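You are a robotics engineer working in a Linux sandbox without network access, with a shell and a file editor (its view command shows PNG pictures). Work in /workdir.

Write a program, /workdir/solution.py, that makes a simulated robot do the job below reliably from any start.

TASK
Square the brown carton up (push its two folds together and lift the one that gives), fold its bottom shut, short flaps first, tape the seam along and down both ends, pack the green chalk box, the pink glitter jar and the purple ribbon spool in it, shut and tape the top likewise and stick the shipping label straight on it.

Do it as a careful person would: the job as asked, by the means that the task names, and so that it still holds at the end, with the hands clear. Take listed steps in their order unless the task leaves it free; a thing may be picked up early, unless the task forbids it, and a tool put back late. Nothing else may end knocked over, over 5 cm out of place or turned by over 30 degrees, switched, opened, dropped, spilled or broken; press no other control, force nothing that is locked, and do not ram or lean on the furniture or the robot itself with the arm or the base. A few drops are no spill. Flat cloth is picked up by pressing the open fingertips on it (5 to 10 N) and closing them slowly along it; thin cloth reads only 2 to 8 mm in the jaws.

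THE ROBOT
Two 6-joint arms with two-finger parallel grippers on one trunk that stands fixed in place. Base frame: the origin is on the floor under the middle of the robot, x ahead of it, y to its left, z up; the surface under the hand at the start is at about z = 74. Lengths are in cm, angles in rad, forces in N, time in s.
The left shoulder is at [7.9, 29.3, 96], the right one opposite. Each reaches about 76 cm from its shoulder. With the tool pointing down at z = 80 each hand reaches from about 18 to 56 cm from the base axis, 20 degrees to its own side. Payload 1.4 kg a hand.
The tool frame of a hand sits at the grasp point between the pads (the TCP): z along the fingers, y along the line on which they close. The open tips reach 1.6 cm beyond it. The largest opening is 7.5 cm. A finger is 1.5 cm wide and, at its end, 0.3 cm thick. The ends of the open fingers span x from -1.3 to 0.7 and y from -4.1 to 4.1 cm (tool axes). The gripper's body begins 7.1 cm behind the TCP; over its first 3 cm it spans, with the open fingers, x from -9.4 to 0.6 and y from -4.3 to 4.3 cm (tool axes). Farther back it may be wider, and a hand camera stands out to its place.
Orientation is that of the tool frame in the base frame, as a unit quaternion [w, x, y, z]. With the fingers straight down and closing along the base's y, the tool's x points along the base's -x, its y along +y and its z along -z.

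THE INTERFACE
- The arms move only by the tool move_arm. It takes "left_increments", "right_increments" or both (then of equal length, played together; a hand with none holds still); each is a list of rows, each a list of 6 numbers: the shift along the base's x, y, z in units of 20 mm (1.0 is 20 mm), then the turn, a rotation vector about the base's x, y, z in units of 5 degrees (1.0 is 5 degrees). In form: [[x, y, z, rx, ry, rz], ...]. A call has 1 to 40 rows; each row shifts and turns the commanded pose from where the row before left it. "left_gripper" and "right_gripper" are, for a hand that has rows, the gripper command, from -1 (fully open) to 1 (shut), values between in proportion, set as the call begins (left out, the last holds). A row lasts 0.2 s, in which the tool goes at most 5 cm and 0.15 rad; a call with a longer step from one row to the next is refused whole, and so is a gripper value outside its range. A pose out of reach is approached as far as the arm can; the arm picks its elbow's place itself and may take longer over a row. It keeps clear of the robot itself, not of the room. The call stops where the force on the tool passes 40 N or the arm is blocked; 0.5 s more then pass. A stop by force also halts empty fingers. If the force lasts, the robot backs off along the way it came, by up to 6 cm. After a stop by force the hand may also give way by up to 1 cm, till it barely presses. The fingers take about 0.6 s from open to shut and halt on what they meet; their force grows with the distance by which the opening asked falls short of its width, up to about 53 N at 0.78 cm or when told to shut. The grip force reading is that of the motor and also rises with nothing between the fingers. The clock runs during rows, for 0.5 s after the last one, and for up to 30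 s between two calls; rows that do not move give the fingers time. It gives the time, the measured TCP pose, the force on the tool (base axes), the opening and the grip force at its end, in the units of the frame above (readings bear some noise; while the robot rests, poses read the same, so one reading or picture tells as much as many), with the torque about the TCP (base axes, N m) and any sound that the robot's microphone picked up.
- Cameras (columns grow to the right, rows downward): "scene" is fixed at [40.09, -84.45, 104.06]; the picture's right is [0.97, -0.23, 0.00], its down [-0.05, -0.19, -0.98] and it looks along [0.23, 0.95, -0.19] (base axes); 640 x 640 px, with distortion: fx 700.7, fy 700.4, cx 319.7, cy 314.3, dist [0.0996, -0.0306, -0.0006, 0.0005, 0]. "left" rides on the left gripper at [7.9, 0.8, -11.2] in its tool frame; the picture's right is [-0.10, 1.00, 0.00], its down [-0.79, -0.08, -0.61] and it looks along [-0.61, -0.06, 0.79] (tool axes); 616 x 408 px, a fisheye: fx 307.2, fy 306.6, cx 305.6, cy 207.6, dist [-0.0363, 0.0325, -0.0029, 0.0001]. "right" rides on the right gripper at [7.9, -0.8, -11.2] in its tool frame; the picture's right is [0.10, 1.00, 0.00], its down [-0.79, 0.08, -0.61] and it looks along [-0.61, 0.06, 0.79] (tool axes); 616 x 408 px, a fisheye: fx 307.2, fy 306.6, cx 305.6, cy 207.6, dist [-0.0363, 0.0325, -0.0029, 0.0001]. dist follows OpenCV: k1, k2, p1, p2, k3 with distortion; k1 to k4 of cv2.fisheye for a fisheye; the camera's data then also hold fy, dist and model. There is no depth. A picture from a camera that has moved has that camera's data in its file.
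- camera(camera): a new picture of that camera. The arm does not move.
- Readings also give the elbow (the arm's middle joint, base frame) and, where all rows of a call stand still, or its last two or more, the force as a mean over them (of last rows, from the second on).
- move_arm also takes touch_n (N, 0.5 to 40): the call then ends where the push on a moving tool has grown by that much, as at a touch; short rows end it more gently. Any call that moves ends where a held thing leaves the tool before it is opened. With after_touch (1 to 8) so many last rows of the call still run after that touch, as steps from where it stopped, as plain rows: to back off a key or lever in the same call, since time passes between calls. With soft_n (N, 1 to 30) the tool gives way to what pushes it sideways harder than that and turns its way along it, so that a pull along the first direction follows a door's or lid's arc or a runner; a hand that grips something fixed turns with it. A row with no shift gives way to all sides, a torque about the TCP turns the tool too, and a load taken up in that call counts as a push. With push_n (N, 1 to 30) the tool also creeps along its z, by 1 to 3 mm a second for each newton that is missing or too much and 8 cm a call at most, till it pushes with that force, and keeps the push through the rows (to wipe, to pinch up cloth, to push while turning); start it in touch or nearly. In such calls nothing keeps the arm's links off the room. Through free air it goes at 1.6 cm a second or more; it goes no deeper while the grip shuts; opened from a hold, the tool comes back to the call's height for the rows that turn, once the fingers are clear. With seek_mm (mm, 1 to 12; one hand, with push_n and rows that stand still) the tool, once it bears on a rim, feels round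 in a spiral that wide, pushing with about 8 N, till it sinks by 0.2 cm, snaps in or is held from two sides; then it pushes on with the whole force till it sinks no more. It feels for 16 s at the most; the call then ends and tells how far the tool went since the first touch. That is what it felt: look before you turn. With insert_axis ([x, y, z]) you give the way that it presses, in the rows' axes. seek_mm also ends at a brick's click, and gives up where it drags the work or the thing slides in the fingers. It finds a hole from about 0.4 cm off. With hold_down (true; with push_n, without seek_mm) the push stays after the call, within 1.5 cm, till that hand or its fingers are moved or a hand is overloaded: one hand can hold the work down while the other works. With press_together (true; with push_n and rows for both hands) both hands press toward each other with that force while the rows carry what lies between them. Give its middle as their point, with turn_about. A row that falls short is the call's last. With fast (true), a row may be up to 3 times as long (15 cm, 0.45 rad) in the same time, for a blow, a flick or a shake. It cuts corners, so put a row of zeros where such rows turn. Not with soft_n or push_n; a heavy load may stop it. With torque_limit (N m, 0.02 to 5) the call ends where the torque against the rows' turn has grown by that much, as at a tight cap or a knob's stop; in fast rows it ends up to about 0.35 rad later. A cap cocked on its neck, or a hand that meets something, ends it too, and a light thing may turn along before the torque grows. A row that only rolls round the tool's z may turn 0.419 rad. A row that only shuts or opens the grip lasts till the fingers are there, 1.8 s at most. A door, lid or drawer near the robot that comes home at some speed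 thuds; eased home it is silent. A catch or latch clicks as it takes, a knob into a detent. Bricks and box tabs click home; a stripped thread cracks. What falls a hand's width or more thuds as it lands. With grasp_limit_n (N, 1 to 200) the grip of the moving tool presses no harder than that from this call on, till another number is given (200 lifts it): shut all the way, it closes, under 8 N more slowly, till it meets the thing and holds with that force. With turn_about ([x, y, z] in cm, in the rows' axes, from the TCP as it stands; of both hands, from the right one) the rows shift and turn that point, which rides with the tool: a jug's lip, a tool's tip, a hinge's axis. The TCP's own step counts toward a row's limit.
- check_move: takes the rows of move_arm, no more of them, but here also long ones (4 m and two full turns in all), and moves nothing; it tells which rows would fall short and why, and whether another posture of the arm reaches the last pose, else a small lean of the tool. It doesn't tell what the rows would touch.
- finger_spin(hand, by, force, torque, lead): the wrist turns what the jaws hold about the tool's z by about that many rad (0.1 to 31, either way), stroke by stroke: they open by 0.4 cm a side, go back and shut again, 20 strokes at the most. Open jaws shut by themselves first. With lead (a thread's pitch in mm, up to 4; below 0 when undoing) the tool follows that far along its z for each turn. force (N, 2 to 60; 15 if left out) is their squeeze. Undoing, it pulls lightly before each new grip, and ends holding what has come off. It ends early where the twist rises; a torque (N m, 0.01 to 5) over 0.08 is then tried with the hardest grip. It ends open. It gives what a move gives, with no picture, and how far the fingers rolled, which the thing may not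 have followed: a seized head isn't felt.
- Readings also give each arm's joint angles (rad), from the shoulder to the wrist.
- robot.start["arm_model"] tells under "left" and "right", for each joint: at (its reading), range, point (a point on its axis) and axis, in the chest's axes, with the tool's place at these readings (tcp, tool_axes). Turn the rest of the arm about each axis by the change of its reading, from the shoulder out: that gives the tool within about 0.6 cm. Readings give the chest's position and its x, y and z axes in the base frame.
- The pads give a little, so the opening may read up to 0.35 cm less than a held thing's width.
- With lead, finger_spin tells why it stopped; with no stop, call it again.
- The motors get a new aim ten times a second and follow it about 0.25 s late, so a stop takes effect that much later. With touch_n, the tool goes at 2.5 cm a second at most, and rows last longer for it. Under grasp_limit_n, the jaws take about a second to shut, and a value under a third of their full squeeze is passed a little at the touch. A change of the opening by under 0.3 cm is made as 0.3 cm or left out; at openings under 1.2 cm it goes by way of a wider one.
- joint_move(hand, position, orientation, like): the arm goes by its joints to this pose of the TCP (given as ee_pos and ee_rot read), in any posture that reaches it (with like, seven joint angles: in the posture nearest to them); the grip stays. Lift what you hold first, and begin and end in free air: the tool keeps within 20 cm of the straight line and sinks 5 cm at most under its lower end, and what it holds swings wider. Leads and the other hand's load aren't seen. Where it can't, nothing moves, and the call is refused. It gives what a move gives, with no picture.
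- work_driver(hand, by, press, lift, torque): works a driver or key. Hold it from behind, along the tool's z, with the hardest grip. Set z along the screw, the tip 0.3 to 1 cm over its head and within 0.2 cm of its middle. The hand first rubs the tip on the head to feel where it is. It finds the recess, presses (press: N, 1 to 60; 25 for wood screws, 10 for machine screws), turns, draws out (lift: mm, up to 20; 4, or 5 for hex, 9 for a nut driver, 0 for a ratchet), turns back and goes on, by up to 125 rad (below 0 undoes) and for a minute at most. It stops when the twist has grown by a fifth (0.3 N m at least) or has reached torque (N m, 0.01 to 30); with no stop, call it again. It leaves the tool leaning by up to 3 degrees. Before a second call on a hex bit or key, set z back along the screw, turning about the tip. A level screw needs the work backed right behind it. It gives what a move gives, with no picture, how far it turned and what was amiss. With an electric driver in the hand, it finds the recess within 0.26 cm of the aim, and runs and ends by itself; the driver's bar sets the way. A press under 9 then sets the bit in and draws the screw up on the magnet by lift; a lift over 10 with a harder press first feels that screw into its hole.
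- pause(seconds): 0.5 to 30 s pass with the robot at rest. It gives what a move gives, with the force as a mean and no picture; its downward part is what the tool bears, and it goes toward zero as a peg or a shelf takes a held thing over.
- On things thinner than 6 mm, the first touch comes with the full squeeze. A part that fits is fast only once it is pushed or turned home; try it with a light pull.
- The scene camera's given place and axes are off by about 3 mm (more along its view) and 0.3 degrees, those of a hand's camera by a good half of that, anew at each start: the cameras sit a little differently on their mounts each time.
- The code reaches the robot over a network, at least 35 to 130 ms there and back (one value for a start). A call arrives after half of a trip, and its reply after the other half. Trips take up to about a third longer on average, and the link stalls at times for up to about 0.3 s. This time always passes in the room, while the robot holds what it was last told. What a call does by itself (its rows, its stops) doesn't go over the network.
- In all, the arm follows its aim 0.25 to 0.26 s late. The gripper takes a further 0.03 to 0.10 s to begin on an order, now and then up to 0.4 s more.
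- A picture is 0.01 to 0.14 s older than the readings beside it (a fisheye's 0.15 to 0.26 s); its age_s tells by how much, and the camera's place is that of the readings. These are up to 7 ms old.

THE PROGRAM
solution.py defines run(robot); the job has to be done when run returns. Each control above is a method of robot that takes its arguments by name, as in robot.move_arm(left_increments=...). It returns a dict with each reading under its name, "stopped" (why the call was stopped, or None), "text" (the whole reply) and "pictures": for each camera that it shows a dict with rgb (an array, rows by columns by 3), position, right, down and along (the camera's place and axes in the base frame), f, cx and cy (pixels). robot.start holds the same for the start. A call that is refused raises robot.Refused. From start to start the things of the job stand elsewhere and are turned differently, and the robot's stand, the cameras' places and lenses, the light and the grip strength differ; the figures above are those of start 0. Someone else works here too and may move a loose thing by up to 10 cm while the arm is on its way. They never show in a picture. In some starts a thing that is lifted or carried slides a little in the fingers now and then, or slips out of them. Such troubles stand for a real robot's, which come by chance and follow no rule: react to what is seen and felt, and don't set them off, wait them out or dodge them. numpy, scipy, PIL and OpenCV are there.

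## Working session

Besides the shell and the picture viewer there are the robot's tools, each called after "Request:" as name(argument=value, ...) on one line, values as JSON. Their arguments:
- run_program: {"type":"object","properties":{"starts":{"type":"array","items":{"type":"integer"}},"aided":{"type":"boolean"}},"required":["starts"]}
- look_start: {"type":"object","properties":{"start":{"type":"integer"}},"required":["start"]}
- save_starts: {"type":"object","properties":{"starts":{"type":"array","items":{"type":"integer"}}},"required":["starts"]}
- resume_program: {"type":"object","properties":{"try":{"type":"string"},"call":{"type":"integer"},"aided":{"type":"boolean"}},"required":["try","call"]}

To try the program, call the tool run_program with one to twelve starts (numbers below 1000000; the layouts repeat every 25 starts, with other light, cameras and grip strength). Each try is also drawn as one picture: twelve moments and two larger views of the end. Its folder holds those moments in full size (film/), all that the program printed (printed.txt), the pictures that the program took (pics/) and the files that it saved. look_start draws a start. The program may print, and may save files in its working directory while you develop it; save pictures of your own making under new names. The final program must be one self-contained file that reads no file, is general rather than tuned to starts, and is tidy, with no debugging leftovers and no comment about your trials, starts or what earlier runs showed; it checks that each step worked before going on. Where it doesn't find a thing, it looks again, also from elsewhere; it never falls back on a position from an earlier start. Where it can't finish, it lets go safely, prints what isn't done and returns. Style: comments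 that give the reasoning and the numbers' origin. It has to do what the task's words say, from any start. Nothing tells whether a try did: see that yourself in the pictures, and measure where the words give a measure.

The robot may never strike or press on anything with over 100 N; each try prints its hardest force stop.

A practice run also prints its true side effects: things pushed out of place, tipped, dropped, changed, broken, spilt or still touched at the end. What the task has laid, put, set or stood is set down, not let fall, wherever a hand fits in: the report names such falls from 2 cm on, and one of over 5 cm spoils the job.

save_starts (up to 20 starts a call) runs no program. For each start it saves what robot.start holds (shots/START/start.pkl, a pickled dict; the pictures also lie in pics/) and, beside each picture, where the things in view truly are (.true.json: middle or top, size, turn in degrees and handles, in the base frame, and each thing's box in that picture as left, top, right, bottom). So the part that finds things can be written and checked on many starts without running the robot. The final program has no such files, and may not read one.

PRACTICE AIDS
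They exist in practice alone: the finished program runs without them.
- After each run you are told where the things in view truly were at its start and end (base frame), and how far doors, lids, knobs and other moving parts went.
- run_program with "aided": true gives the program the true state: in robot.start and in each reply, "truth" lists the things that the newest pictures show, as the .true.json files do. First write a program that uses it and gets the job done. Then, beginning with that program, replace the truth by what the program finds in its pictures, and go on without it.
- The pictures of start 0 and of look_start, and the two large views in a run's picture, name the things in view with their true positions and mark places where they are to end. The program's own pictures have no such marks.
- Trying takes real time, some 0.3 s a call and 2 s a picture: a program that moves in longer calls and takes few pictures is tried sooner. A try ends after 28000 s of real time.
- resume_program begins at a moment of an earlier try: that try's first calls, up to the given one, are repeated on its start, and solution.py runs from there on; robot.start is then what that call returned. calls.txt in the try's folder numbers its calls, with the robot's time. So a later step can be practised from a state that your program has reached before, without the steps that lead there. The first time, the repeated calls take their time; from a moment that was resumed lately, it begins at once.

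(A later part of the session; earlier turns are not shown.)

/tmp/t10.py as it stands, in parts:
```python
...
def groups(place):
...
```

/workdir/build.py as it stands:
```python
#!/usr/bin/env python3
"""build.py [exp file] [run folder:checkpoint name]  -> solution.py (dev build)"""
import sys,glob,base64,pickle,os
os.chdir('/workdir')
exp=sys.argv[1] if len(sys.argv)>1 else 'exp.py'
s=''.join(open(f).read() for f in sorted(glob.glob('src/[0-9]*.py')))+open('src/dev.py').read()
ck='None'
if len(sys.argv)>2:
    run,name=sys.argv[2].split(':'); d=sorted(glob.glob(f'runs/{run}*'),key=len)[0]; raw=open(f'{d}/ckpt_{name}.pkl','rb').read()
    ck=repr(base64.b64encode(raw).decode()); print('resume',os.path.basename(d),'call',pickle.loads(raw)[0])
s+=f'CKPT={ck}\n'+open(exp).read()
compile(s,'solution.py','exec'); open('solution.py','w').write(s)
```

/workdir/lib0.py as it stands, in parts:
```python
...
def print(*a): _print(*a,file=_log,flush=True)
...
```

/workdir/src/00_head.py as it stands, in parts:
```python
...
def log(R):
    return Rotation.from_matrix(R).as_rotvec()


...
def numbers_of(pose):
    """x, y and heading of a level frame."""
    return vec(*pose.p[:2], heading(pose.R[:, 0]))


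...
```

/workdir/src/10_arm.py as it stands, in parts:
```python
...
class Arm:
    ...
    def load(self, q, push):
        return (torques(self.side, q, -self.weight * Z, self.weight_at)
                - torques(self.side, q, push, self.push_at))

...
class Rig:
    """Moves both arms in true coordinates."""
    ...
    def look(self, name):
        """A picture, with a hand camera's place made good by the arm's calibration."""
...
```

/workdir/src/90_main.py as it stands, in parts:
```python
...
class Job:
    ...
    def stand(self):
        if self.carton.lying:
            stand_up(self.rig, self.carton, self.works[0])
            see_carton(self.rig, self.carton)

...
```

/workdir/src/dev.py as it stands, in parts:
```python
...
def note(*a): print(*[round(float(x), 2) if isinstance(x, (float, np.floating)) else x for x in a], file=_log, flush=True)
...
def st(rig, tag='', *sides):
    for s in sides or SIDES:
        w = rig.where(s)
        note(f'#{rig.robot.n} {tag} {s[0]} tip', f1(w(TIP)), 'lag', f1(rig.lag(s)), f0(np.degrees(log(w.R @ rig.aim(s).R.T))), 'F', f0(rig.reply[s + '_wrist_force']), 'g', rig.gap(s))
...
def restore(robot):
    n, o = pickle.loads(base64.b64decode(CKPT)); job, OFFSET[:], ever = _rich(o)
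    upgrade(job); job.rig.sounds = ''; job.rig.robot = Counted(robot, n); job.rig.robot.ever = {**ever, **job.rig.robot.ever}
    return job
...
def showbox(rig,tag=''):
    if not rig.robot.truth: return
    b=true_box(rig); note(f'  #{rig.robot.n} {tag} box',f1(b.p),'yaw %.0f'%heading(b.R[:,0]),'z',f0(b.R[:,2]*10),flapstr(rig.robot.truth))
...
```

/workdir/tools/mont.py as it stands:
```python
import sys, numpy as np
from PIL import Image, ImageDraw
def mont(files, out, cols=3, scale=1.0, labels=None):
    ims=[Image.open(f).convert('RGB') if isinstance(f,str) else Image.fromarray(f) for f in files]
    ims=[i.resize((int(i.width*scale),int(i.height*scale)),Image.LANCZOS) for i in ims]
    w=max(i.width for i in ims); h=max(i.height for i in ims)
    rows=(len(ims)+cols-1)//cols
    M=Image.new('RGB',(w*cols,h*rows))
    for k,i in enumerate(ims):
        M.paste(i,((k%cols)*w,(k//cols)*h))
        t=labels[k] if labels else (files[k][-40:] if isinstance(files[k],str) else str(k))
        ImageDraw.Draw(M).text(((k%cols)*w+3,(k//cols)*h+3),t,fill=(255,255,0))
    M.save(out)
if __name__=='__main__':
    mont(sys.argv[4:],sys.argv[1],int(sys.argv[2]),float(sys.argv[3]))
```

View /workdir/view/a.png

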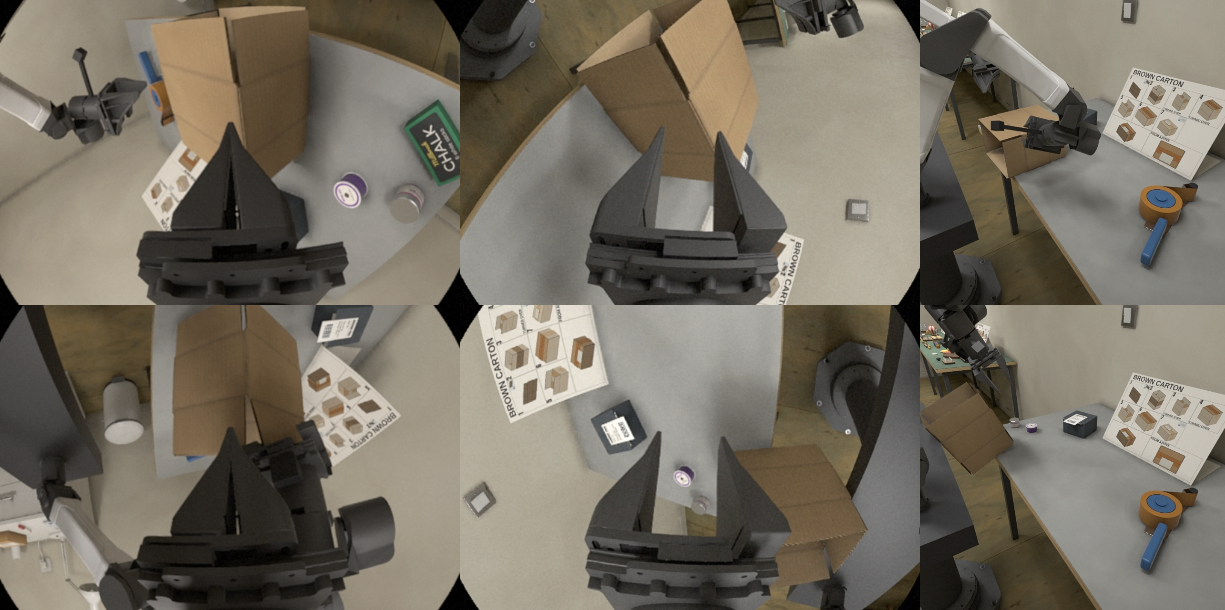

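```bash
cd /workdir; cat > exp.py <<'E'
def experiment(robot):
    job=restore(robot); rig=job.rig
    note('works',[numbers_of(w) for w in job.works],'table',numbers_of(rig.things['table']),{k:numbers_of(v) for k,v in rig.things.items()})
    send=Rig.send
    def send3(self,*a,**k):
        send(self,*a,**k); rep=self.reply; self.look('scene'); self.reply=rep
        st(self,'x','right'); showbox(self)
    Rig.send=send3
    job.stand()
E
./build.py exp.py 095_start105:3; cat src/15_room.py
```

```text
resume 095_start105 call 169


# ---------------------------------------------------------------- keeping clear
# Arms are clouds of balls (x, y, z, radius), measured on pictures of one hand taken by the
# other; everything else is a block: a pose and half sizes.

PALM_BALLS = np.array([(x, y, -7.4, 1.9) for x in (-0.8, -4.3, -7.8) for y in (-2.9, 0, 2.9)]
                      + [(-4.4, 0, z, 3.1) for z in (-10.5, -13.5, -16.5)]
                      + [(-7.5, 0, -10, 2.0), (1, 0, -12.5, 1), (3.5, 0, -12.5, 1), (6, 0, -12.5, 1), (8.7, 0, -12.2, 2.0)])
FINGER_BALLS = np.array([(0.2, 0.1, 1.1, 0.5), (-0.8, 0.1, 1.1, 0.5), (-0.1, 0.3, -0.3, 0.85), (-1.5, 0.3, -0.3, 0.85),
                         (-0.4, 0.7, -2.2, 1.2), (-2.6, 0.7, -2.2, 1.2), (-0.6, 1.2, -5, 1.5), (-3, 1.2, -4.7, 1.5),
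                         (-5.6, 1.2, -5.3, 1.5), (-8.1, 1.2, -6, 1.5)])
# The slab that carries both arms, with the margin that the robot keeps from it, their turrets and the table.
FIXED = {"stand": (Pose((2, 0, 86.5)), vec(12.7, 42, 3.5)), "table": (Pose((60, 0, TABLE - 20)), vec(40, 99, 20)),
         **{side + " turret": (Pose((7, 30 * g, 95)), vec(7, 7, 7)) for side, g in SIDES.items()}}


def hand_balls(gap):
    finger = FINGER_BALLS + (0, gap / 2, 0, 0)
    return np.vstack([finger, finger * (1, -1, 1, 1), PALM_BALLS])


def placed(pose, balls):
    return np.column_stack([pose(balls[:, :3]), balls[:, 3]])


def arm_balls(side, q, hand):
    """The hand's balls (tool frame), placed, then 4 of the wrist, 6 of the forearm and 4 of the upper
    arm. These are fitted to where check_move says that the arms would meet."""
    pose, (_, shoulder, elbow, wrist, hub, _), directions = chain(side, q)
    motor, end = hub + 6 * SIDES[side] * directions[4], wrist + 2 * unit(np.cross(wrist - elbow, directions[2]))
    links = np.vstack([motor, np.linspace(hub, wrist, 3), np.linspace(end, elbow, 7)[1:], np.linspace(elbow, shoulder, 6)[1:-1]])
    return np.vstack([placed(pose, hand), np.column_stack([links, [3.7, 3.8, 4.4, 5.2] + [3.8] * 10])])


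def to_block(balls, pose, half):
    beyond = np.abs((balls[:, :3] - pose.p) @ pose.R) - half
    return (np.linalg.norm(np.maximum(beyond, 0), axis=1) + np.minimum(beyond.max(1), 0) - balls[:, 3]).min()


def to_balls(a, b):
    return (cdist(a[:, :3], b[:, :3]) - a[:, 3:] - b[:, 3]).min()


def from_trunk(balls):
    return min(to_block(balls, *block) for name, block in FIXED.items() if name != "table")


def clearances(rig, side, gap=None, ignore=()):
    """A function of the joint angles: the distances from that arm to the other and to each block."""
    def balls(side, gap):
        return np.vstack([hand_balls(max(rig.gap(side), gap or 0)), rig.arms[side].held])

    other = OTHER[side]
    hand, there = balls(side, gap), arm_balls(other, inverse(other, rig.aim(other))[0], balls(other, 0))
    blocks = [block for name, block in {**FIXED, **rig.room}.items() if name not in ignore]
    if "other arm" in ignore:
        there = there[-1:]

    def distances(q):
        here = arm_balls(side, q, hand)
        # The wrist stays well ahead of the turret's axis and of the robot: else the posture flips.
        wrist = here[len(hand) + 1:len(hand) + 4, :2] - (6, 30 * SIDES[side])
        ahead = min((wrist @ (np.cos(q[0]), -SIDES[side] * np.sin(q[0]))).min() - 9, wrist[0, 0])
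        arms = min(to_balls(here, there), to_balls(here[:len(hand)], here[-4:])) - 1
        return np.array([ahead, arms] + [to_block(here[:-4], *block) for block in blocks])

    return distances


def route(distances, first, last, raised, berth):
    """Joint angles to pass on a free way: straight, else over the top by way of the raised
    postures (one list for each end), else where two random trees meet."""
    # An end that is nearer to something than berth sets its own bound.
    least = np.minimum(berth, np.minimum(distances(first), distances(last)) - 0.2)

    def free(a, b):
        parts = np.linspace(0, 1, int(np.abs(b - a).max() / 0.05) + 2)[1:]
        return all((distances(a + (b - a) * t) >= least).all() for t in np.r_[parts[::-4], parts])

    trees = [[[end]] + [[end, q] for q in ups if free(end, q)] for end, ups in zip((first, last), raised)]
    ways = sorted((a + b[::-1] for a in trees[0] for b in trees[1]), key=lambda way: np.abs(np.diff(way, axis=0)).sum())
    for way in ways:
        if all(free(a, b) for a, b in zip(way, way[1:])):
            return way[1:]
    random = np.random.default_rng(0)
    for k in range(2000):
        mine, others = trees[k % 2], trees[1 - k % 2]
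        branch = mine[random.integers(len(mine))]
        q = branch[-1] + random.normal(0, (0.15, 0.2, 0.2, 0.25, 0.25, 0.25)) + 0.15 * (others[0][0] - branch[-1])
        q = np.clip(q, LOW + 0.12, HIGH - 0.12)
        if q[2] < FORE_BEND + 0.3 or not free(branch[-1], q):
            continue
        mine.append(branch + [q])
        near = min(others, key=lambda b: np.abs(b[-1] - q).max())
        if free(q, near[-1]):
            way = (mine[-1] + near[::-1])[::1 if k % 2 == 0 else -1]
            kept, i = [], 0
            while i < len(way) - 1:
                i = next(j for j in range(len(way) - 1, i, -1) if j == i + 1 or free(way[i], way[j]))
                kept.append(way[i])
            return kept
    raise Trouble("found no free way for an arm")


def eased(rig, side, pose):
    """pose, leaning toward the shoulder as far as the wrist needs: high up it cannot point down."""
    across = np.cross(pose.p - (6, 30 * SIDES[side], 0), Z)
    leans = (pose.turned(rot(across, angle), pose.p) for angle in range(0, 60, 2))
    return next((lean for lean in leans if rig.margin(side, lean) > 0.08), pose)


def ease(rig, side, poses, gap=7.5, ignore=()):
    """How comfortably an arm takes all these poses: the least of its distance from things (cm)
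    and its joints' margin (tenths of a rad)."""
    least = 10 * min(rig.margin(side, pose) for pose in poses)
    if least > 0:
        distances = clearances(rig, side, gap, ignore)
        least = min(least, *(distances(inverse(side, pose)[0]).min() for pose in poses))
    return least


def rise(rig, side, by, **options):
    rig.go(side, *[eased(rig, side, rig.aim(side) + h * Z) for h in np.linspace(0, by, int(by / 3) + 2)[1:]], **options)


def travel(rig, side, pose, gap=None, rest=0, speed=3.2):
    """Takes one hand to pose through free air."""
    def raised(pose):
        q = inverse(side, pose)[0]
        ups = [inverse(side, pose + rise * Z) for rise in (4, 8, 14, 20)]
        return [up for up, margin in ups if margin > 0.1] + [q - (0, tilt, 0, 0, 0, 0) for tilt in (0.25, 0.5)]

    here = rig.aim(side)
    rig.arms[side].trim = np.zeros(6)  # it held for the last posture only
    # 2 cm covers the lag of the soft arms. If the robot finds that too near to itself, a wider way is taken.
    for berth in (2.0, 4.0, 6.0):
        path = [here]
        for q in route(clearances(rig, side, gap), inverse(side, here)[0], inverse(side, pose)[0], (raised(here), raised(pose)), berth):
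            path += rig.swing(side, forward(side, q), speed=speed, start=path[-1])
        try:
            rig.play({side: path[1:]}, {side: gap}, rest=rest)
            return rig.catch_up(side)
        except Halted as why:
            if "would meet" not in str(why):
                raise
            reached = np.argmin([np.abs(inverse(side, step)[0] - rig.arms[side].read).max() for step in path])
            rig.play({side: path[:max(1, reached)][::-1]})
    raise Trouble("an arm would meet the robot")


def back_off(rig):
    """Ends all pushing and takes the hands out of touch; what they carry stays held."""
    def try_step(side, pose):
        with suppress(Halted):
            if rig.margin(side, pose) > 0.03:
                rig.go(side, pose, speed=1)

    for arm in rig.arms.values():
        arm.aim, arm.push, arm.trim = arm.where(), NO_PUSH, np.zeros(6)
    with suppress(Halted):
        rig.play({side: [rig.aim(side)] * 2 for side in SIDES})
    for side, arm in rig.arms.items():
        if not arm.holds and clearances(rig, side)(arm.read)[2:].min() < 1.5:
            with suppress(Halted):
                rig.grip(side, rig.gap(side) + 3, grasp_limit_n=200)
            try_step(side, arm.aim + -3 * arm.aim.R[:, 2])
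    for _, side in product(range(7), SIDES):
        if clearances(rig, side)(rig.arms[side].read)[1:].min() < 1.5:
            # Straight up, unless another way leads farther off the robot itself.
            from_robot = clearances(rig, side, ignore=("table", *rig.room))
            steps = [(eased(rig, side, rig.aim(side) + 3 * unit(way)), unit(way)[2]) for way in product((-1, 0, 1), (-1, 0, 1), (0, 1)) if any(way)]
            try_step(side, max(steps, key=lambda step: min(3, from_robot(inverse(side, step[0])[0])[1:].min()) + step[1])[0])
```

Request:
resume_program(try="095_start105", call=169, aided=true)

```text
start 105: the program ran to its end; ended at 404 s after 33 calls; force stops 0; side effects: none; picture: runs/097_start105/film.png
truly, at the start (base frame, cm): brown carton middle [47.5, -24.0, 74.2], turned -59.0 degrees; green chalk box middle [44.2, 6.1, 75.2], turned -108.0 degrees; brown carton inside top [43.7, -26.3, 81.3], turned -59.0 degrees; pink glitter jar middle [60.5, 11.6, 75.8], turned -144.0 degrees; purple ribbon spool middle [59.3, -3.6, 75.4], turned -135.0 degrees; shipping label middle [70.4, 0.3, 81.5], turned -68.0 degrees; brown carton left bottom flap middle [38.9, -25.7, 74.8], turned to 0.0 degrees (shut 90.0, open 0.0); brown carton front bottom flap middle [40.1, -28.4, 74.2], turned to 0.0 degrees (shut 90.0, open 0.0); brown carton left wall middle [46.0, -21.4, 74.8], turned to 2.0 degrees (shut 90.0, open 0.0); brown carton left top flap middle [53.0, -17.2, 74.8], turned to 0.0 degrees (shut 90.0, open 0.0); brown carton back bottom flap middle [47.3, -40.4, 75.1], turned to 0.0 degrees (shut 90.0, open 0.0); brown carton front top flap middle [54.9, -19.6, 74.2], turned to 0.0 degrees (shut 90.0, open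 0.0); brown carton back wall middle [54.7, -36.0, 75.1], turned to 178.0 degrees (shut 90.0, open 0.0); brown carton right bottom flap middle [49.2, -42.8, 74.4], turned to -0.0 degrees (shut 90.0, open 0.0); brown carton right wall middle [56.3, -38.6, 74.4], turned to 2.0 degrees (shut 90.0, open 0.0); brown carton back top flap middle [62.1, -31.6, 75.1], turned to 0.0 degrees (shut 90.0, open 0.0)
truly, at the end (base frame, cm): brown carton middle [38.8, -1.2, 86.1], turned -28.0 degrees; green chalk box middle [39.9, 22.5, 75.2], turned -120.0 degrees; brown carton inside top [42.2, 5.1, 90.6], turned -28.0 degrees; shipping label middle [70.4, 0.3, 81.5], turned -68.0 degrees; brown carton front bottom flap middle [38.8, -1.2, 94.8], turned to 0.0 degrees (shut 90.0, open 0.0); brown carton left bottom flap middle [33.9, 9.6, 94.4], turned to -1.2 degrees (shut 90.0, open 0.0); brown carton right bottom flap middle [51.9, -0.1, 94.4], turned to -0.0 degrees (shut 90.0, open 0.0); brown carton back bottom flap middle [47.2, 11.0, 94.8], turned to -6.9 degrees (shut 90.0, open 0.0); brown carton left wall middle [33.9, 9.5, 86.1], turned to 83.2 degrees (shut 90.0, open 0.0); brown carton front top flap middle [38.9, -1.1, 77.5], turned to 1.1 degrees (shut 90.0, open 0.0); brown carton right wall middle [51.9, -0.1, 86.1], turned to 83.2 degrees (shut 90.0, open 0.0); brown carton back wall middle [47.0, 10.6, 86.1], turned to 96.8 degrees (shut 90.0, open 0.0); brown carton left top flap middle [33.9, 9.5, 77.9], turned to -0.1 degrees (shut 90.0, open 0.0); brown carton right top flap middle [51.9, -0.1, 77.9], turned to -0.1 degrees (shut 90.0, open 0.0); brown carton back top flap middle [47.0, 10.6, 77.5], turned to 1.0 degrees (shut 90.0, open 0.0)
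truly, parts that move: brown carton left bottom flap turns from 90 (shut) to 0 (open) degrees: 0 at the start, -1.5 to 0.5 on the way, -1.2 at the end; brown carton front bottom flap turns from 90 (shut) to 0 (open) degrees: 0 at the start, -0.1 to 0.1 on the way, 0 at the end; brown carton left wall turns from 90 (shut) to 0 (open) degrees: 2 at the start, 2 to 135 on the way, 83.2 at the end; brown carton left top flap turns from 90 (shut) to 0 (open) degrees: 0 at the start, -0.1 to 0 on the way, -0.1 at the end; brown carton back bottom flap turns from 90 (shut) to 0 (open) degrees: 0 at the start, -19.6 to 0 on the way, -6.9 at the end; brown carton front top flap turns from 90 (shut) to 0 (open) degrees: 0 at the start, 0 to 1.1 on the way, 1.1 at the end; brown carton back wall turns from 90 (shut) to 0 (open) degrees: 178 at the start, 45 to 178 on the way, 96.8 at the end; brown carton right bottom flap turns from 90 (shut) to 0 (open) degrees: -0 at the start, -0 to -0 on the way, -0 at the end
```

```bash
cd /workdir; cat runs/097_start105/log.txt | cut -c1-220; rm -f view/a.png;  python3 tools/mont.py view/a.png 5 0.42 $(ls runs/097_start105/pics/*scene.png | tail -n +2| head -15)
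```

```text
works [array([ 46.5, -14.5, 137. ]), array([ 50. , -14.5, 137. ])] table [ 67.4 -33.2  -1. ] {'flat carton': array([ 42.2, -15.9,  91.7]), 'table': array([ 67.4, -33.2,  -1. ]), 'leaflet': array([ 80. , -31.8,   5.4]), '
  stand 29 86 right [105, -1]
#171 x r tip 35.3 -25.6 93.4 lag -0.0 0.3 -0.1 (0 0 0) F (1 -1 -1) g 3.52
  #171  box 41.5 -8.1 81.4 yaw 94 z (10 1 0) wall 92.3 B 0,0,0,0 T -,0,0,0
#173 x r tip 27.9 -8.7 88.3 lag 0.0 0.2 -0.1 (0 0 1) F (0 -1 2) g 6.03
  #173  box 41.5 -8.1 81.4 yaw 94 z (10 1 0) wall 92.3 B 0,0,0,0 T 0,0,-,0
  confirm [-0.2 -0.3  0.6] 0.94 0.93
#176 x r tip 34.9 -8.5 88.3 lag 0.0 0.1 -0.0 (0 0 0) F (-1 -3 1) g 6.03
  #176  box 41.5 -8.1 81.4 yaw 94 z (10 1 0) wall 92.3 B 0,0,0,0 T 0,0,-,0
#178 x r tip 35.3 -8.5 91.0 lag 0.4 0.0 0.6 (0 -2 -1) F (1 -1 -1) g 0.25
  #178  box 40.8 -8.1 82.2 yaw 93 z (10 1 -1) wall 90.5 B 0,0,0,-20 T 0,0,-,0
#178 shut r tip 35.3 -8.5 91.0 lag 0.4 0.0 0.6 (0 -2 -1) F (1 -1 -1) g 0.25
#180 x r tip 50.7 -10.2 97.8 lag 0.0 0.2 -0.3 (0 0 0) F (3 2 1) g 0.25
  #180  box 46.8 -13.5 88.3 yaw 138 z (3 3 -9) wall 90.4 B 0,0,0,-18 T 0,0,-,0
#182 x r tip 50.5 -10.2 96.5 lag -1.0 -0.6 3.4 (0 0 0) F (-4 -2 13) g 0.28
  #182  box 46.5 -13.7 87.4 yaw 140 z (2 3 -9) wall 89.0 B 0,0,0,-17 T 0,0,-,0
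#184 x r tip 50.4 -10.4 97.1 lag -1.1 -0.8 4.0 (0 0 0) F (0 0 2) g 3.95
  #184  box 46.4 -14.0 87.5 yaw 144 z (2 3 -9) wall 89.1 B -1,0,0,-16 T 0,0,-,0
#186 x r tip 51.1 -9.3 97.3 lag 0.0 0.0 2.2 (2 -2 0) F (-1 -2 3) g 3.95
  #186  box 47.0 -13.2 87.7 yaw 145 z (2 3 -9) wall 89.0 B -1,0,0,-16 T 0,0,-,0
#188 x r tip 51.1 -9.2 99.7 lag -0.0 0.1 -0.4 (0 1 0) F (10 7 4) g 3.95
  #188  box 46.8 -11.3 88.8 yaw 148 z (2 4 -9) wall 88.9 B -1,0,0,-15 T 0,0,-,0
#190 x r tip 51.1 -9.2 99.7 lag -0.0 0.1 -0.4 (0 1 0) F (5 3 2) g 3.95
  #190  box 46.8 -11.2 88.8 yaw 148 z (2 4 -9) wall 88.7 B -2,0,0,-15 T 0,0,-,0
#193 x r tip 35.4 -17.8 105.5 lag -0.0 0.0 0.1 (0 0 0) F (3 2 2) g 3.95
  #193  box 42.1 4.4 86.1 yaw 152 z (0 0 -10) wall 83.2 B -1,0,0,-7 T 0,-,1,1
  #195 SEE 39.8 -0.8 123.1 S sh -10 (5 0 0 0) q 0.71 | err 3.1 -4.7 0.0 29 wall 83.2 B -1,0,0,-7 T 0,0,1,1
#197 x r tip 35.4 -17.9 105.5 lag -0.0 0.0 0.1 (0 0 0) F (1 2 1) g 3.95
  #197  box 42.1 4.4 86.1 yaw 152 z (0 0 -10) wall 83.2 B -1,0,0,-7 T 0,0,1,1
#200 x r tip 30.1 -14.4 101.6 lag 0.0 0.1 0.2 (0 0 0) F (1 0 1) g 3.95
  #200  box 42.1 4.4 86.1 yaw 152 z (0 0 -10) wall 83.2 B -1,0,0,-7 T 0,0,1,1
  #202 SEE 37.9 4.3 120.8 S sh 38 (0 -5 10 0) q 0.74 | err -2.1 -3.7 0.0 31 wall 83.2 B -1,0,0,-7 T 0,0,1,1
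```

View /workdir/view/a.png

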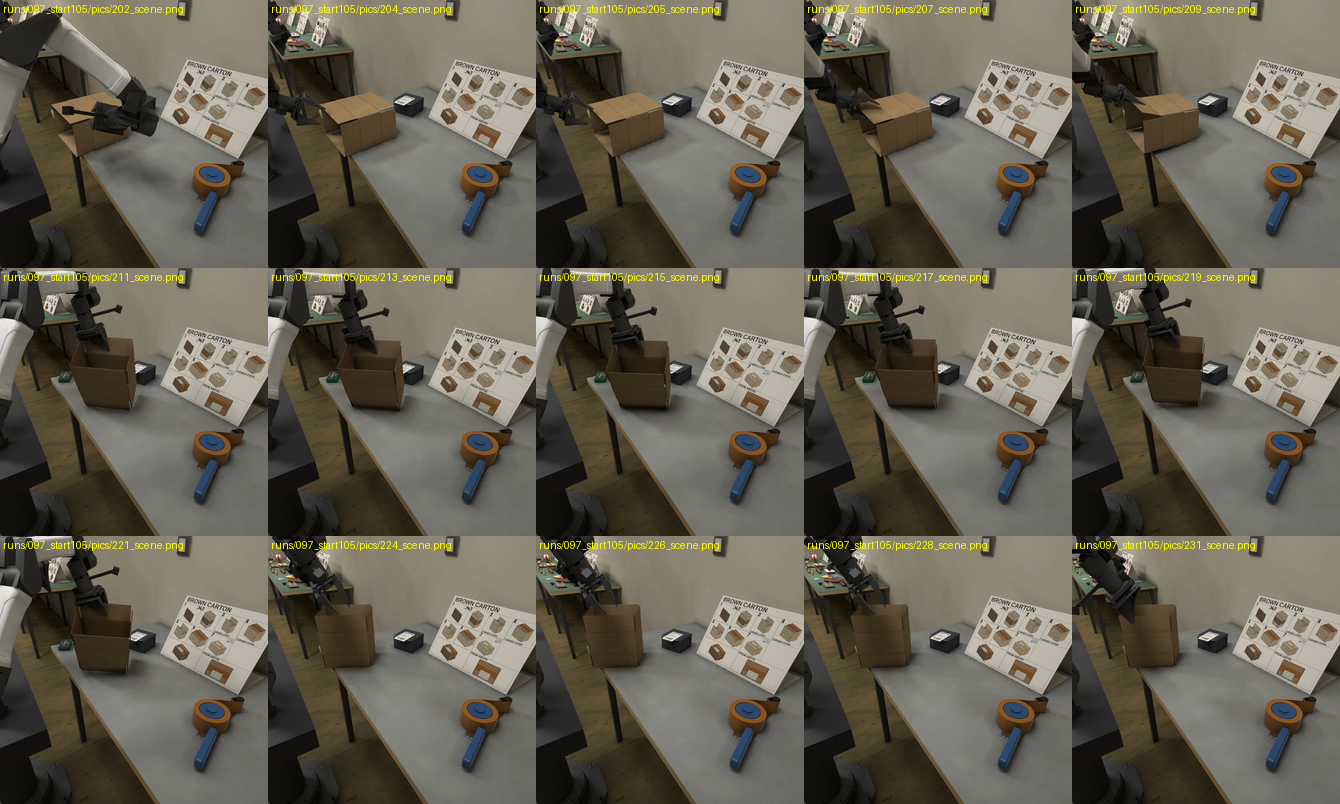

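```bash
cd /workdir; for d in runs/095_* runs/093_* runs/082_*; do echo -n "$(basename $d) "; grep -A6 "^  stand" $d/log.txt | grep "stand\|SEE" | head -2 | tr '\n' ' ' | cut -c1-190; echo; done; sed -n '/^class Rig/,$p' src/10_arm.py
```

```text
095_start100   stand 23 90 left [130, 1]   stand 23 90 left [135, 1] 

095_start101   stand 23 90 left [135, 1]   stand 23 90 left [135, 1] 

095_start105   stand 29 86 right [105, -1]   stand 29 86 right [105, -1] 

095_start106 
095_start114   stand 32 90 left [135, 1]   stand 26 90 left [135, 1] 

095_start115   stand 32 90 left [135, 1]   stand 26 90 left [135, 1] 

095_start118   stand 32 90 left [135, 1]   stand 26 90 left [135, 1] 

095_start119 
095_start120   stand 26 90 left [135, 1]   stand 26 90 left [135, 1] 

095_start121   stand 44 90 left [135, 1]   stand 29 84 right [105, -1] 

095_start123   stand 26 90 left [135, 1]   stand 26 90 left [135, 1] 

095_start124   stand 41 88 right [105, -1]   stand 26 88 right [105, -1] 

093_start112   stand 23 90 left [135, 1]   stand 23 90 left [135, 1] 

093_start114   stand 32 90 left [135, 1]   stand 26 90 left [135, 1] 

093_start115   stand 32 90 left [135, 1]   stand 32 90 left [135, 1] 

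093_start117   stand 23 90 left [135, 1]   stand 20 90 left [135, 1] 

093_start118   stand 32 90 left [135, 1]   stand 29 90 left [135, 1] 

093_start119 
093_start120   stand 26 90 left [135, 1]   stand 26 90 left [135, 1] 

093_start121   stand 32 90 left [135, 1]   stand 32 90 left [135, 1] 

093_start122   stand 29 88 right [105, -1]   stand 41 90 left [135, 1] 

093_start123   stand 26 90 left [135, 1]   stand 26 90 left [135, 1] 

093_start124 
082_start13   stand 23 90 left [135, 1]   stand 20 90 left [135, 1] 

082_start16   stand 29 86 right [105, -1]   stand 29 86 right [105, -1] 

082_start3   stand 26 90 left [135, 1]   stand 26 90 left [135, 1] 

082_start8   stand 38 90 left [135, 1]   stand 32 90 left [135, 1] 

class Rig:
    """Moves both arms in true coordinates."""

    def __init__(self, robot):
        self.robot = robot
        self.arms = {side: Arm(side) for side in SIDES}
        self.things = {}  # name -> where each thing was last seen or put
        self.homes = {}  # name -> where a tool was first taken from
        self.room = {}  # name -> the block that it takes up
        self.greys = {}  # camera -> the table's colour in its last picture
        self.scene_error = Pose()  # where the fixed camera is, from where it is said to be
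        self.sounds = ""  # all that the microphone has picked up
        self.take(robot.start)
        for side, arm in self.arms.items():
            arm.told, arm.aim = self.reading(side), arm.where()

    def reading(self, side):
        w, x, y, z = self.reply[side + "_ee_rot"]
        return Pose(self.reply[side + "_ee_pos"], Rotation.from_quat([x, y, z, w]).as_matrix())

    def take(self, reply):
        self.reply = reply
        self.sounds += " ".join(str(text) for name, text in reply.items() if "hear" in name)
        for side, arm in self.arms.items():
            arm.read = inverse(side, self.reading(side))[0]

    def where(self, side):
        return self.arms[side].where()

    def aim(self, side):
        return self.arms[side].aim

    def gap(self, side):
        return self.reply[side + "_finger_gap"]

    def margin(self, side, pose):
        return self.arms[side].joints(pose)[1]

    def play(self, paths, gaps=None, pushes=None, rest=0, **options):
        """Runs paths (side -> a pose for each row). gaps: jaw openings, cm. pushes: forces that
        the tools are to exert by the last row."""
        count = max(len(path) for path in paths.values())
        told = {}
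        for side, path in paths.items():
            arm = self.arms[side]
            first, last = arm.push, np.asarray((pushes or {}).get(side, arm.push), float)
            before, told[side] = arm.joints(arm.aim)[0], []
            for k in range(count + rest):
                push = first + (last - first) * min(1, (k + 1) / count)
                q, margin = arm.joints(path[min(k, len(path) - 1)], push)
                arm.sure &= margin > 0
                arm.way = np.clip(arm.way + (q - before) / 0.002, -1, 1)
                before = q
                told[side].append(forward(side, np.clip(arm.command(q, push), LOW + 0.015, HIGH - 0.015)))
            arm.aim, arm.push = path[-1], last
        self.send(told, gaps, **options)

    def send(self, told, gaps=None, **options):
        rows = {side: [] for side in told}
        for poses in zip(*told.values()):
            steps = {}
            for side, pose in zip(told, poses):
                arm = self.arms[side]
                steps[side] = np.r_[pose.p - arm.told.p, log(pose.R @ arm.told.R.T)]
                arm.told = pose
            # A row may go 5 cm and 0.15 rad at most; longer ones are split.
            parts = max(int(max(np.linalg.norm(s[:3]) / 4.9, np.linalg.norm(s[3:]) / 0.148)) + 1
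                        for s in steps.values())
            for side, step in steps.items():
                rows[side] += [(np.r_[step[:3] / 2, np.degrees(step[3:]) / 5] / parts).tolist()] * parts
        for first in range(0, len(rows[side]), 40):
            call = dict(options)
            for side in told:
                call[side + "_increments"] = rows[side][first:first + 40]
                if gaps and gaps.get(side) is not None:
                    call[side + "_gripper"] = float(np.clip(1 - 2 * gaps[side] / 7.5, -1, 1))
            self.take(self.robot.move_arm(**call))
            why = self.reply["stopped"] or " ".join(
                str(text) for name, text in self.reply.items() if "out of reach" in name)
            if why:
                # The robot has moved its commanded pose back to the tool; after a stop, in both arms.
                for side in SIDES if self.reply["stopped"] else told:
                    arm = self.arms[side]
                    arm.told, arm.trim, arm.way = self.reading(side), np.zeros(6), np.zeros(6)
                    arm.aim, arm.sure = arm.where(), False
                raise Halted(why)

    def line(self, side, *poses, speed=2.0, spin=0.1, start=None):
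        """Straight path through poses, at speed cm and spin rad a row."""
        path, a = [], start or self.aim(side)
        for b in poses:
            n = int(np.ceil(max(np.linalg.norm(b.p - a.p) / speed, np.linalg.norm(log(b.R @ a.R.T)) / spin, 1)))
            path += [a.toward(b, k / n) for k in range(1, n + 1)]
            a = b
        return path

    def swing(self, side, pose, speed=3.5, spin=0.13, start=None):
        """Path on which the joints turn evenly: it never leaves their ranges."""
        a, b = inverse(side, start or self.aim(side))[0], inverse(side, pose)[0]
        fine = [forward(side, a + (b - a) * t) for t in np.linspace(0, 1, 9)]
        n = 8 * max(max(np.linalg.norm(v.p - u.p) / speed, np.linalg.norm(log(v.R @ u.R.T)) / spin)
                    for u, v in zip(fine, fine[1:]))
        n = max(1, int(np.ceil(n)))
        return [forward(side, a + (b - a) * k / n) for k in range(1, n)] + [pose]

    def go(self, side, *poses, speed=2.0, spin=0.1, gap=None, push=None, **options):
        self.play({side: self.line(side, *poses, speed=speed, spin=spin)}, {side: gap},
                         None if push is None else {side: push}, **options)

    def shift(self, side, by, **options):
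        self.go(side, self.aim(side) + np.asarray(by, float), **options)

    def grip(self, side, gap, **options):
        """A row that does not move the arm at all lasts till the jaws are there."""
        self.send({side: [self.arms[side].told] * 3}, {side: gap}, **options)

    def lag(self, side, point=TIP):
        """How far a point of the tool is from where it is meant to be."""
        return self.where(side)(point) - self.aim(side)(point)

    def catch_up(self, side):
        """After a stop or at the end of its reach the robot changes its commanded pose and does not say
        to what. In free air that shows as a lag beyond what friction explains, and the record is made good."""
        arm = self.arms[side]
        meant, got = forward(side, arm.joints(arm.aim)[0]), self.reading(side)
        if not (alike(meant, got, 1.5, 5) if arm.sure else alike(meant, got, 0.5, 2.5)):
            note("  catch up", self.robot.n, side, arm.sure, got.p - meant.p, np.degrees(log(got.R @ meant.R.T)))  # DEV
            arm.told = Pose(arm.told.p + got.p - meant.p, got.R @ meant.R.T @ arm.told.R)
            self.play({side: [arm.aim] * 3})
        arm.sure = True

    def settle(self, *sides, within=0.12, point=TIP, tries=3):
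        """In free air: trims the joint commands till the tools are where they are meant to be."""
        for _ in range(tries):
            told = {}
            for side in sides:
                if np.linalg.norm(self.lag(side, point)) > within:
                    arm = self.arms[side]
                    q = arm.joints(arm.aim)[0]
                    miss = q - arm.read
                    way = np.where(np.abs(miss) > 0.0015, np.sign(miss), arm.way)
                    # A joint that must go on is told to go farther; one that must turn back
                    # has its friction fed the other way, and keeps half of what it overshot.
                    arm.trim += np.where(np.abs(miss) > 0.0015, np.where(way * arm.way > 0, 1.0, 0.3), 0) * miss
                    arm.way = way
                    told[side] = [forward(side, np.clip(arm.command(q, arm.push), LOW + 0.015, HIGH - 0.015))] * 2
            if not told:
                break
            self.send(told)

    def look(self, name):
        """A picture, with a hand camera's place made good by the arm's calibration."""
        picture = self.robot.camera(camera=name)["pictures"][name]
        view = View(picture, self.arms.get(name), self.reading(name) if name in SIDES else None)
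        if name not in SIDES:
            view.pose = view.pose @ self.scene_error
        for side, arm in self.arms.items():
            hand = placed(self.where(side), hand_balls(self.gap(side)))
            links, count = arm_balls(side, arm.read, np.zeros((0, 4))), len(FINGER_BALLS)
            view.hide([hand[:count], hand[count:2 * count], hand[2 * count:2 * count + 9]])
            view.hide([np.array([(6, 30 * SIDES[side], z, 5.5) for z in (90, 98)])])  # its turret
            if arm.holds and arm.holds[0] != "label":
                view.hide([placed(self.where(side), arm.held)])
            if side != name:
                view.hide([hand[2 * count:], links[:4], links[3:10], links[9:]])
        view.balance(self.greys.get(name))
        self.greys[name] = view.grey
        return view
```

```bash
cd /workdir; for d in runs/095_* runs/093_* runs/082_*; do echo -n "$(basename $d) "; sed -n '/===== 3/,/===== 4/p' $d/log.txt | grep "  stand\|SEE" | head -2 | tr '\n' ' ' | cut -c1-190; python3 - $d <<'E'
import sys,pickle,numpy as np
try:
    n,o=pickle.load(open(sys.argv[1]+'/ckpt_3.pkl','rb')); w=o[0][2]['works'][0][2]; print('     work',w['p'][:2],round(np.degrees(np.arctan2(w['R'][1,0],w['R'][0,0]))))
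except Exception as e: print()
E
done 2>&1 | paste - - | cut -c1-230
```

```text
095_start100   stand 23 90 left [135, 1]   #198 SEE 45.8 -12.0 135.2 S sh 7 (-5 0 -5 0) q 0.96 | err 0.1 0.4 0.0 0 wall 81.9 B 0,0,0,-2 T 0,0,2,0 	     work [ 46.5 -13. ] 137
095_start101   stand 23 90 left [135, 1]   #238 SEE 47.1 -13.3 137.9 S sh 6 (0 0 -5 -10) q 0.93 | err 0.2 0.8 0.0 0 wall 82.7 B 0,0,0,-4 T 0,0,2,0 	     work [ 47.5 -14.5] 137
095_start105   stand 29 86 right [105, -1]   #184 SEE 25.0 9.7 126.6 L sh -19 (0 0 0 0) q 0.77 | err -3.0 -0.1 3.8 61 wall 83.9 B -1,0,0,-7 T 0,0,1,1 	     work [ 46.5 -14.5] 137
095_start106 	095_start114   stand 26 90 left [135, 1]   #194 SEE 46.2 -11.9 135.0 S sh 2 (0 0 -5 0) q 0.97 | err -0.2 0.3 0.0 1 wall 85.4 B 0,0,0,-4 T 0,0,2,1 
     work [ 46.5 -13. ] 137	095_start115   stand 26 90 left [135, 1]   #186 SEE 45.9 -12.2 137.9 S sh 7 (0 0 0 0) q 0.93 | err 0.2 0.4 0.0 0 wall 82.9 B 0,0,0,-4 T 0,0,2,0 
     work [ 46.5 -13. ] 137	095_start118   stand 26 90 left [135, 1]   #199 SEE 45.6 -11.5 134.8 S sh 3 (-5 0 0 -5) q 0.95 | err -0.2 0.2 0.0 2 wall 84.1 B 0,0,0,-4 T 0,0,2,0 
     work [ 46.5 -13. ] 137	095_start119 
095_start120   stand 26 90 left [135, 1]   #220 SEE 45.9 -12.1 134.2 S sh 4 (-5 0 0 0) q 0.92 | err -0.0 0.0 0.0 1 wall 83.3 B 0,0,0,-3 T 0,0,2,0 	     work [ 46.5 -13. ] 137
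095_start121   stand 29 84 right [105, -1]   #164 SEE 51.7 -6.7 144.2 S sh 8 (-5 5 -5 -5) q 0.82 | err 0.7 -0.9 0.0 -5 wall 86.3 B -1,0,0,-5 T -1,0,1,1 	     work [ 46.5 -13. ] 137
095_start123   stand 26 90 left [135, 1]   #211 SEE 45.7 -12.4 134.6 S sh 2 (0 5 0 0) q 0.94 | err -0.1 -0.2 0.0 2 wall 84.6 B 0,0,0,-4 T 0,0,2,0 	     work [ 46.5 -13. ] 137
095_start124   stand 26 88 right [105, -1]   #160 SEE 47.8 -12.8 151.1 S sh 4 (5 0 0 0) q 0.94 | err 0.3 0.2 0.0 1 wall 85.5 B 0,0,0,-4 T 0,-,1,1 	     work [ 46.5 -16. ] 137
093_start112   stand 20 90 left [135, 1]   #232 SEE 46.4 -11.9 136.3 S sh 7 (0 0 -5 5) q 0.95 | err 0.1 0.5 0.0 1 wall 82.6 B 0,0,0,0 T 0,0,1,0 	     work [ 46.5 -13. ] 137
093_start114   stand 26 90 left [135, 1]   #195 SEE 46.3 -11.9 135.8 S sh 6 (0 0 0 0) q 0.97 | err -0.2 0.2 0.0 1 wall 82.6 B 0,0,0,-4 T 0,0,2,0 	     work [ 46.5 -13. ] 137
093_start115   stand 26 90 left [135, 1]   #193 SEE 45.9 -12.0 137.0 S sh 7 (10 0 0 0) q 0.93 | err 0.1 0.3 0.0 1 wall 82.2 B 0,0,0,-4 T 0,0,2,0 	     work [ 46.5 -13. ] 137
093_start117   stand 20 90 left [135, 1]   #177 SEE 45.4 -12.1 136.0 S sh 2 (0 0 0 0) q 0.96 | err -0.1 0.1 0.0 0 wall 85.7 B 0,0,0,1 T 0,0,1,0 	     work [ 46.5 -13. ] 137
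093_start118   stand 29 90 left [135, 1]   #211 SEE 45.6 -11.5 135.2 S sh 4 (-5 0 -5 -5) q 0.95 | err -0.2 0.2 0.0 1 wall 84.0 B 0,0,0,-5 T 0,0,2,0 	     work [ 46.5 -13. ] 137
093_start119 	093_start120   stand 26 90 left [135, 1]   #211 SEE 45.7 -12.0 134.7 S sh 4 (-5 0 0 0) q 0.92 | err 0.1 0.0 0.0 1 wall 83.4 B 0,0,0,-5 T 0,0,2,0 
     work [ 46.5 -13. ] 137	093_start121   stand 26 90 left [135, 1]   #193 SEE 46.1 -11.6 135.9 S sh 4 (-5 0 0 -5) q 0.93 | err 0.1 0.5 0.0 1 wall 85.1 B 0,0,0,-4 T 0,0,2,0 
     work [ 46.5 -13. ] 137	093_start122   stand 35 90 left [135, 1]   #236 SEE 46.1 -11.9 136.3 S sh 3 (0 0 0 -5) q 0.94 | err 0.2 0.2 0.0 1 wall 85.9 B 0,0,0,-6 T 0,0,2,0 
     work [ 46.5 -13. ] 137	093_start123   stand 26 90 left [135, 1]   #154 SEE 45.7 -12.4 134.5 S sh 2 (0 5 0 0) q 0.94 | err -0.1 -0.1 0.0 2 wall 85.1 B 0,0,0,-4 T 0,0,2,0 
     work [ 46.5 -13. ] 137	093_start124 
082_start13   stand 20 90 left [135, 1]   #142 SEE 45.6 -10.9 135.9 S sh 2 (0 5 0 0) q 0.96 | err 0.2 -0.0 0.0 1 wall 84.3 B 0,0,0,1 T 0,0,1,0 	     work [ 46.5 -11.5] 137
082_start16   stand 29 86 right [105, -1]   #169 SEE 46.3 -14.0 138.5 S sh 4 (0 0 0 0) q 0.94 | err 0.4 0.1 0.0 -0 wall 85.6 B 0,0,0,-4 T 0,0,1,- 	     work [ 46.5 -14.5] 137
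082_start3   stand 26 90 left [135, 1]   #176 SEE 46.4 -12.4 135.5 S sh 3 (0 0 -5 0) q 0.96 | err -0.0 0.5 0.0 3 wall 84.7 B 0,0,0,-4 T 0,0,2,0 	     work [ 46.5 -13. ] 137
082_start8   stand 32 90 left [135, 1]   #176 SEE 45.8 -12.7 136.9 S sh 5 (0 5 0 -5) q 0.94 | err 0.2 0.2 0.0 1 wall 82.4 B 0,0,0,-6 T 0,-,2,0 	     work [ 46.5 -13. ] 137
```

```bash
cd /workdir; python3 - <<'E'
import glob,re,numpy as np
rows=[]
for f in sorted(glob.glob('runs/09[3-7]_*/log.txt')):
    step=''
    for l in open(f):
        if l.startswith('====='): step=l.split()[1]
        m=re.match(r'\s+#(\d+) SEE (\S+) (\S+) (\S+) (\w) sh (\S+) \((.*?)\) q (\S+) \| err (\S+) (\S+) (\S+) (\S+) wall (\S+)',l)
        if m: rows.append((f.split('/')[1],step,m.groups()))
print(len(rows))
for r,s,g in rows:
    q=float(g[7]); e=np.hypot(float(g[8]),float(g[9])); a=abs(float(g[11]))
    if q<0.84 or e>1.3 or a>4 or abs(float(g[5]))>11: print(r,'step',s,' '.join(g))
print(np.percentile([float(g[7]) for r,s,g in rows],[2,5,10,25,50]))
E
```

```text
342
093_start122 step 10 679 47.6 -14.4 145.0 S -3 90 90 90 90 0.81 0.2 -0.1 -0.1 1 88.4
095_start105 step 3 184 25.0 9.7 126.6 L -19 0 0 0 0 0.77 -3.0 -0.1 3.8 61 83.9
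095_start105 step 4 198 26.1 7.4 175.1 L 11 0 80 -5 0 0.84 -0.8 -0.7 3.6 18 78.0
095_start105 step 4 212 26.0 16.4 154.9 L -23 25 80 -20 15 0.80 -2.8 5.3 3.7 49 67.9
095_start105 step 4 225 25.6 18.0 155.8 L -23 25 80 -20 15 0.81 -3.0 5.5 3.7 57 64.1
095_start105 step 4 238 25.0 20.0 158.1 L -22 25 80 -20 20 0.81 -2.9 5.5 3.6 66 62.0
095_start105 step 4 251 181.2 -53.4 56.7 L -82 25 80 -20 20 0.44 -54.9 180.7 -75.0 -57 None
095_start105 step 4 256 562.8 -389.0 77.0 L -22 25 80 -20 20 0.00 252.4 635.9 -80.8 -77 None
095_start105 step 4 261 262.7 -13.8 -174.7 L -105 25 80 -20 20 0.23 260.4 -37.8 -72.1 -5 None
095_start105 step 4 269 173.2 -35.9 67.0 L -18 25 80 -20 20 0.00 -34.6 173.4 -81.0 -67 None
095_start105 step 4 274 179.4 -21.0 27.8 L -240 25 80 -20 20 0.37 -148.8 102.4 -70.4 -28 None
095_start105 step 4 279 233.0 -10.3 101.5 L -46 25 80 -20 20 0.23 56.5 226.2 -79.1 79 None
095_start105 step 4 287 -44.4 121.0 100.7 L -70 25 80 -20 20 0.62 -127.1 -21.1 -76.5 79 None
095_start105 step 4 292 -44.4 121.0 100.7 L -70 25 80 -20 20 0.62 -127.1 -21.1 -76.5 79 None
095_start105 step 4 297 233.6 -9.8 90.5 L -50 25 80 -20 20 0.27 11.9 233.5 -78.7 89 None
095_start105 step 4 305 -46.4 124.0 129.6 L -68 25 80 -20 20 0.68 -125.1 43.3 -76.7 50 None
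095_start105 step 4 310 -46.4 124.0 129.6 L -68 25 80 -20 20 0.68 -125.1 43.3 -76.7 50 None
095_start105 step 4 315 249.7 -8.9 114.2 L -41 25 80 -20 20 0.20 110.5 224.1 -79.5 66 None
095_start114 step 10 737 48.0 -19.9 132.2 S -3 90 90 90 90 0.83 0.1 0.1 -0.1 0 88.9
095_start120 step 10 658 48.6 -14.6 135.7 S -4 90 90 90 90 0.80 0.2 0.0 -0.1 -1 87.3
095_start121 step 3 164 51.7 -6.7 144.2 S 8 -5 5 -5 -5 0.82 0.7 -0.9 0.0 -5 86.3
095_start121 step 10 667 52.8 -16.4 126.9 S 0 90 90 90 90 0.81 0.4 0.1 -0.1 -0 89.7
095_start123 step 8 552 48.2 -19.9 116.6 S -5 50 75 0 0 0.81 -0.2 0.1 -0.1 1 87.5
095_start123 step 10 771 49.1 -15.7 133.3 S -3 90 90 90 90 0.81 0.0 0.1 -0.1 1 88.2
095_start124 step 10 731 45.7 -21.2 133.8 S -4 90 90 90 90 0.83 0.2 0.2 -0.1 2 87.4
097_start105 step  195 39.8 -0.8 123.1 S -10 5 0 0 0 0.71 3.1 -4.7 0.0 29 83.2
097_start105 step  202 37.9 4.3 120.8 S 38 0 -5 10 0 0.74 -2.1 -3.7 0.0 31 83.2
[0.4274 0.81   0.85   0.91   0.93  ]
```

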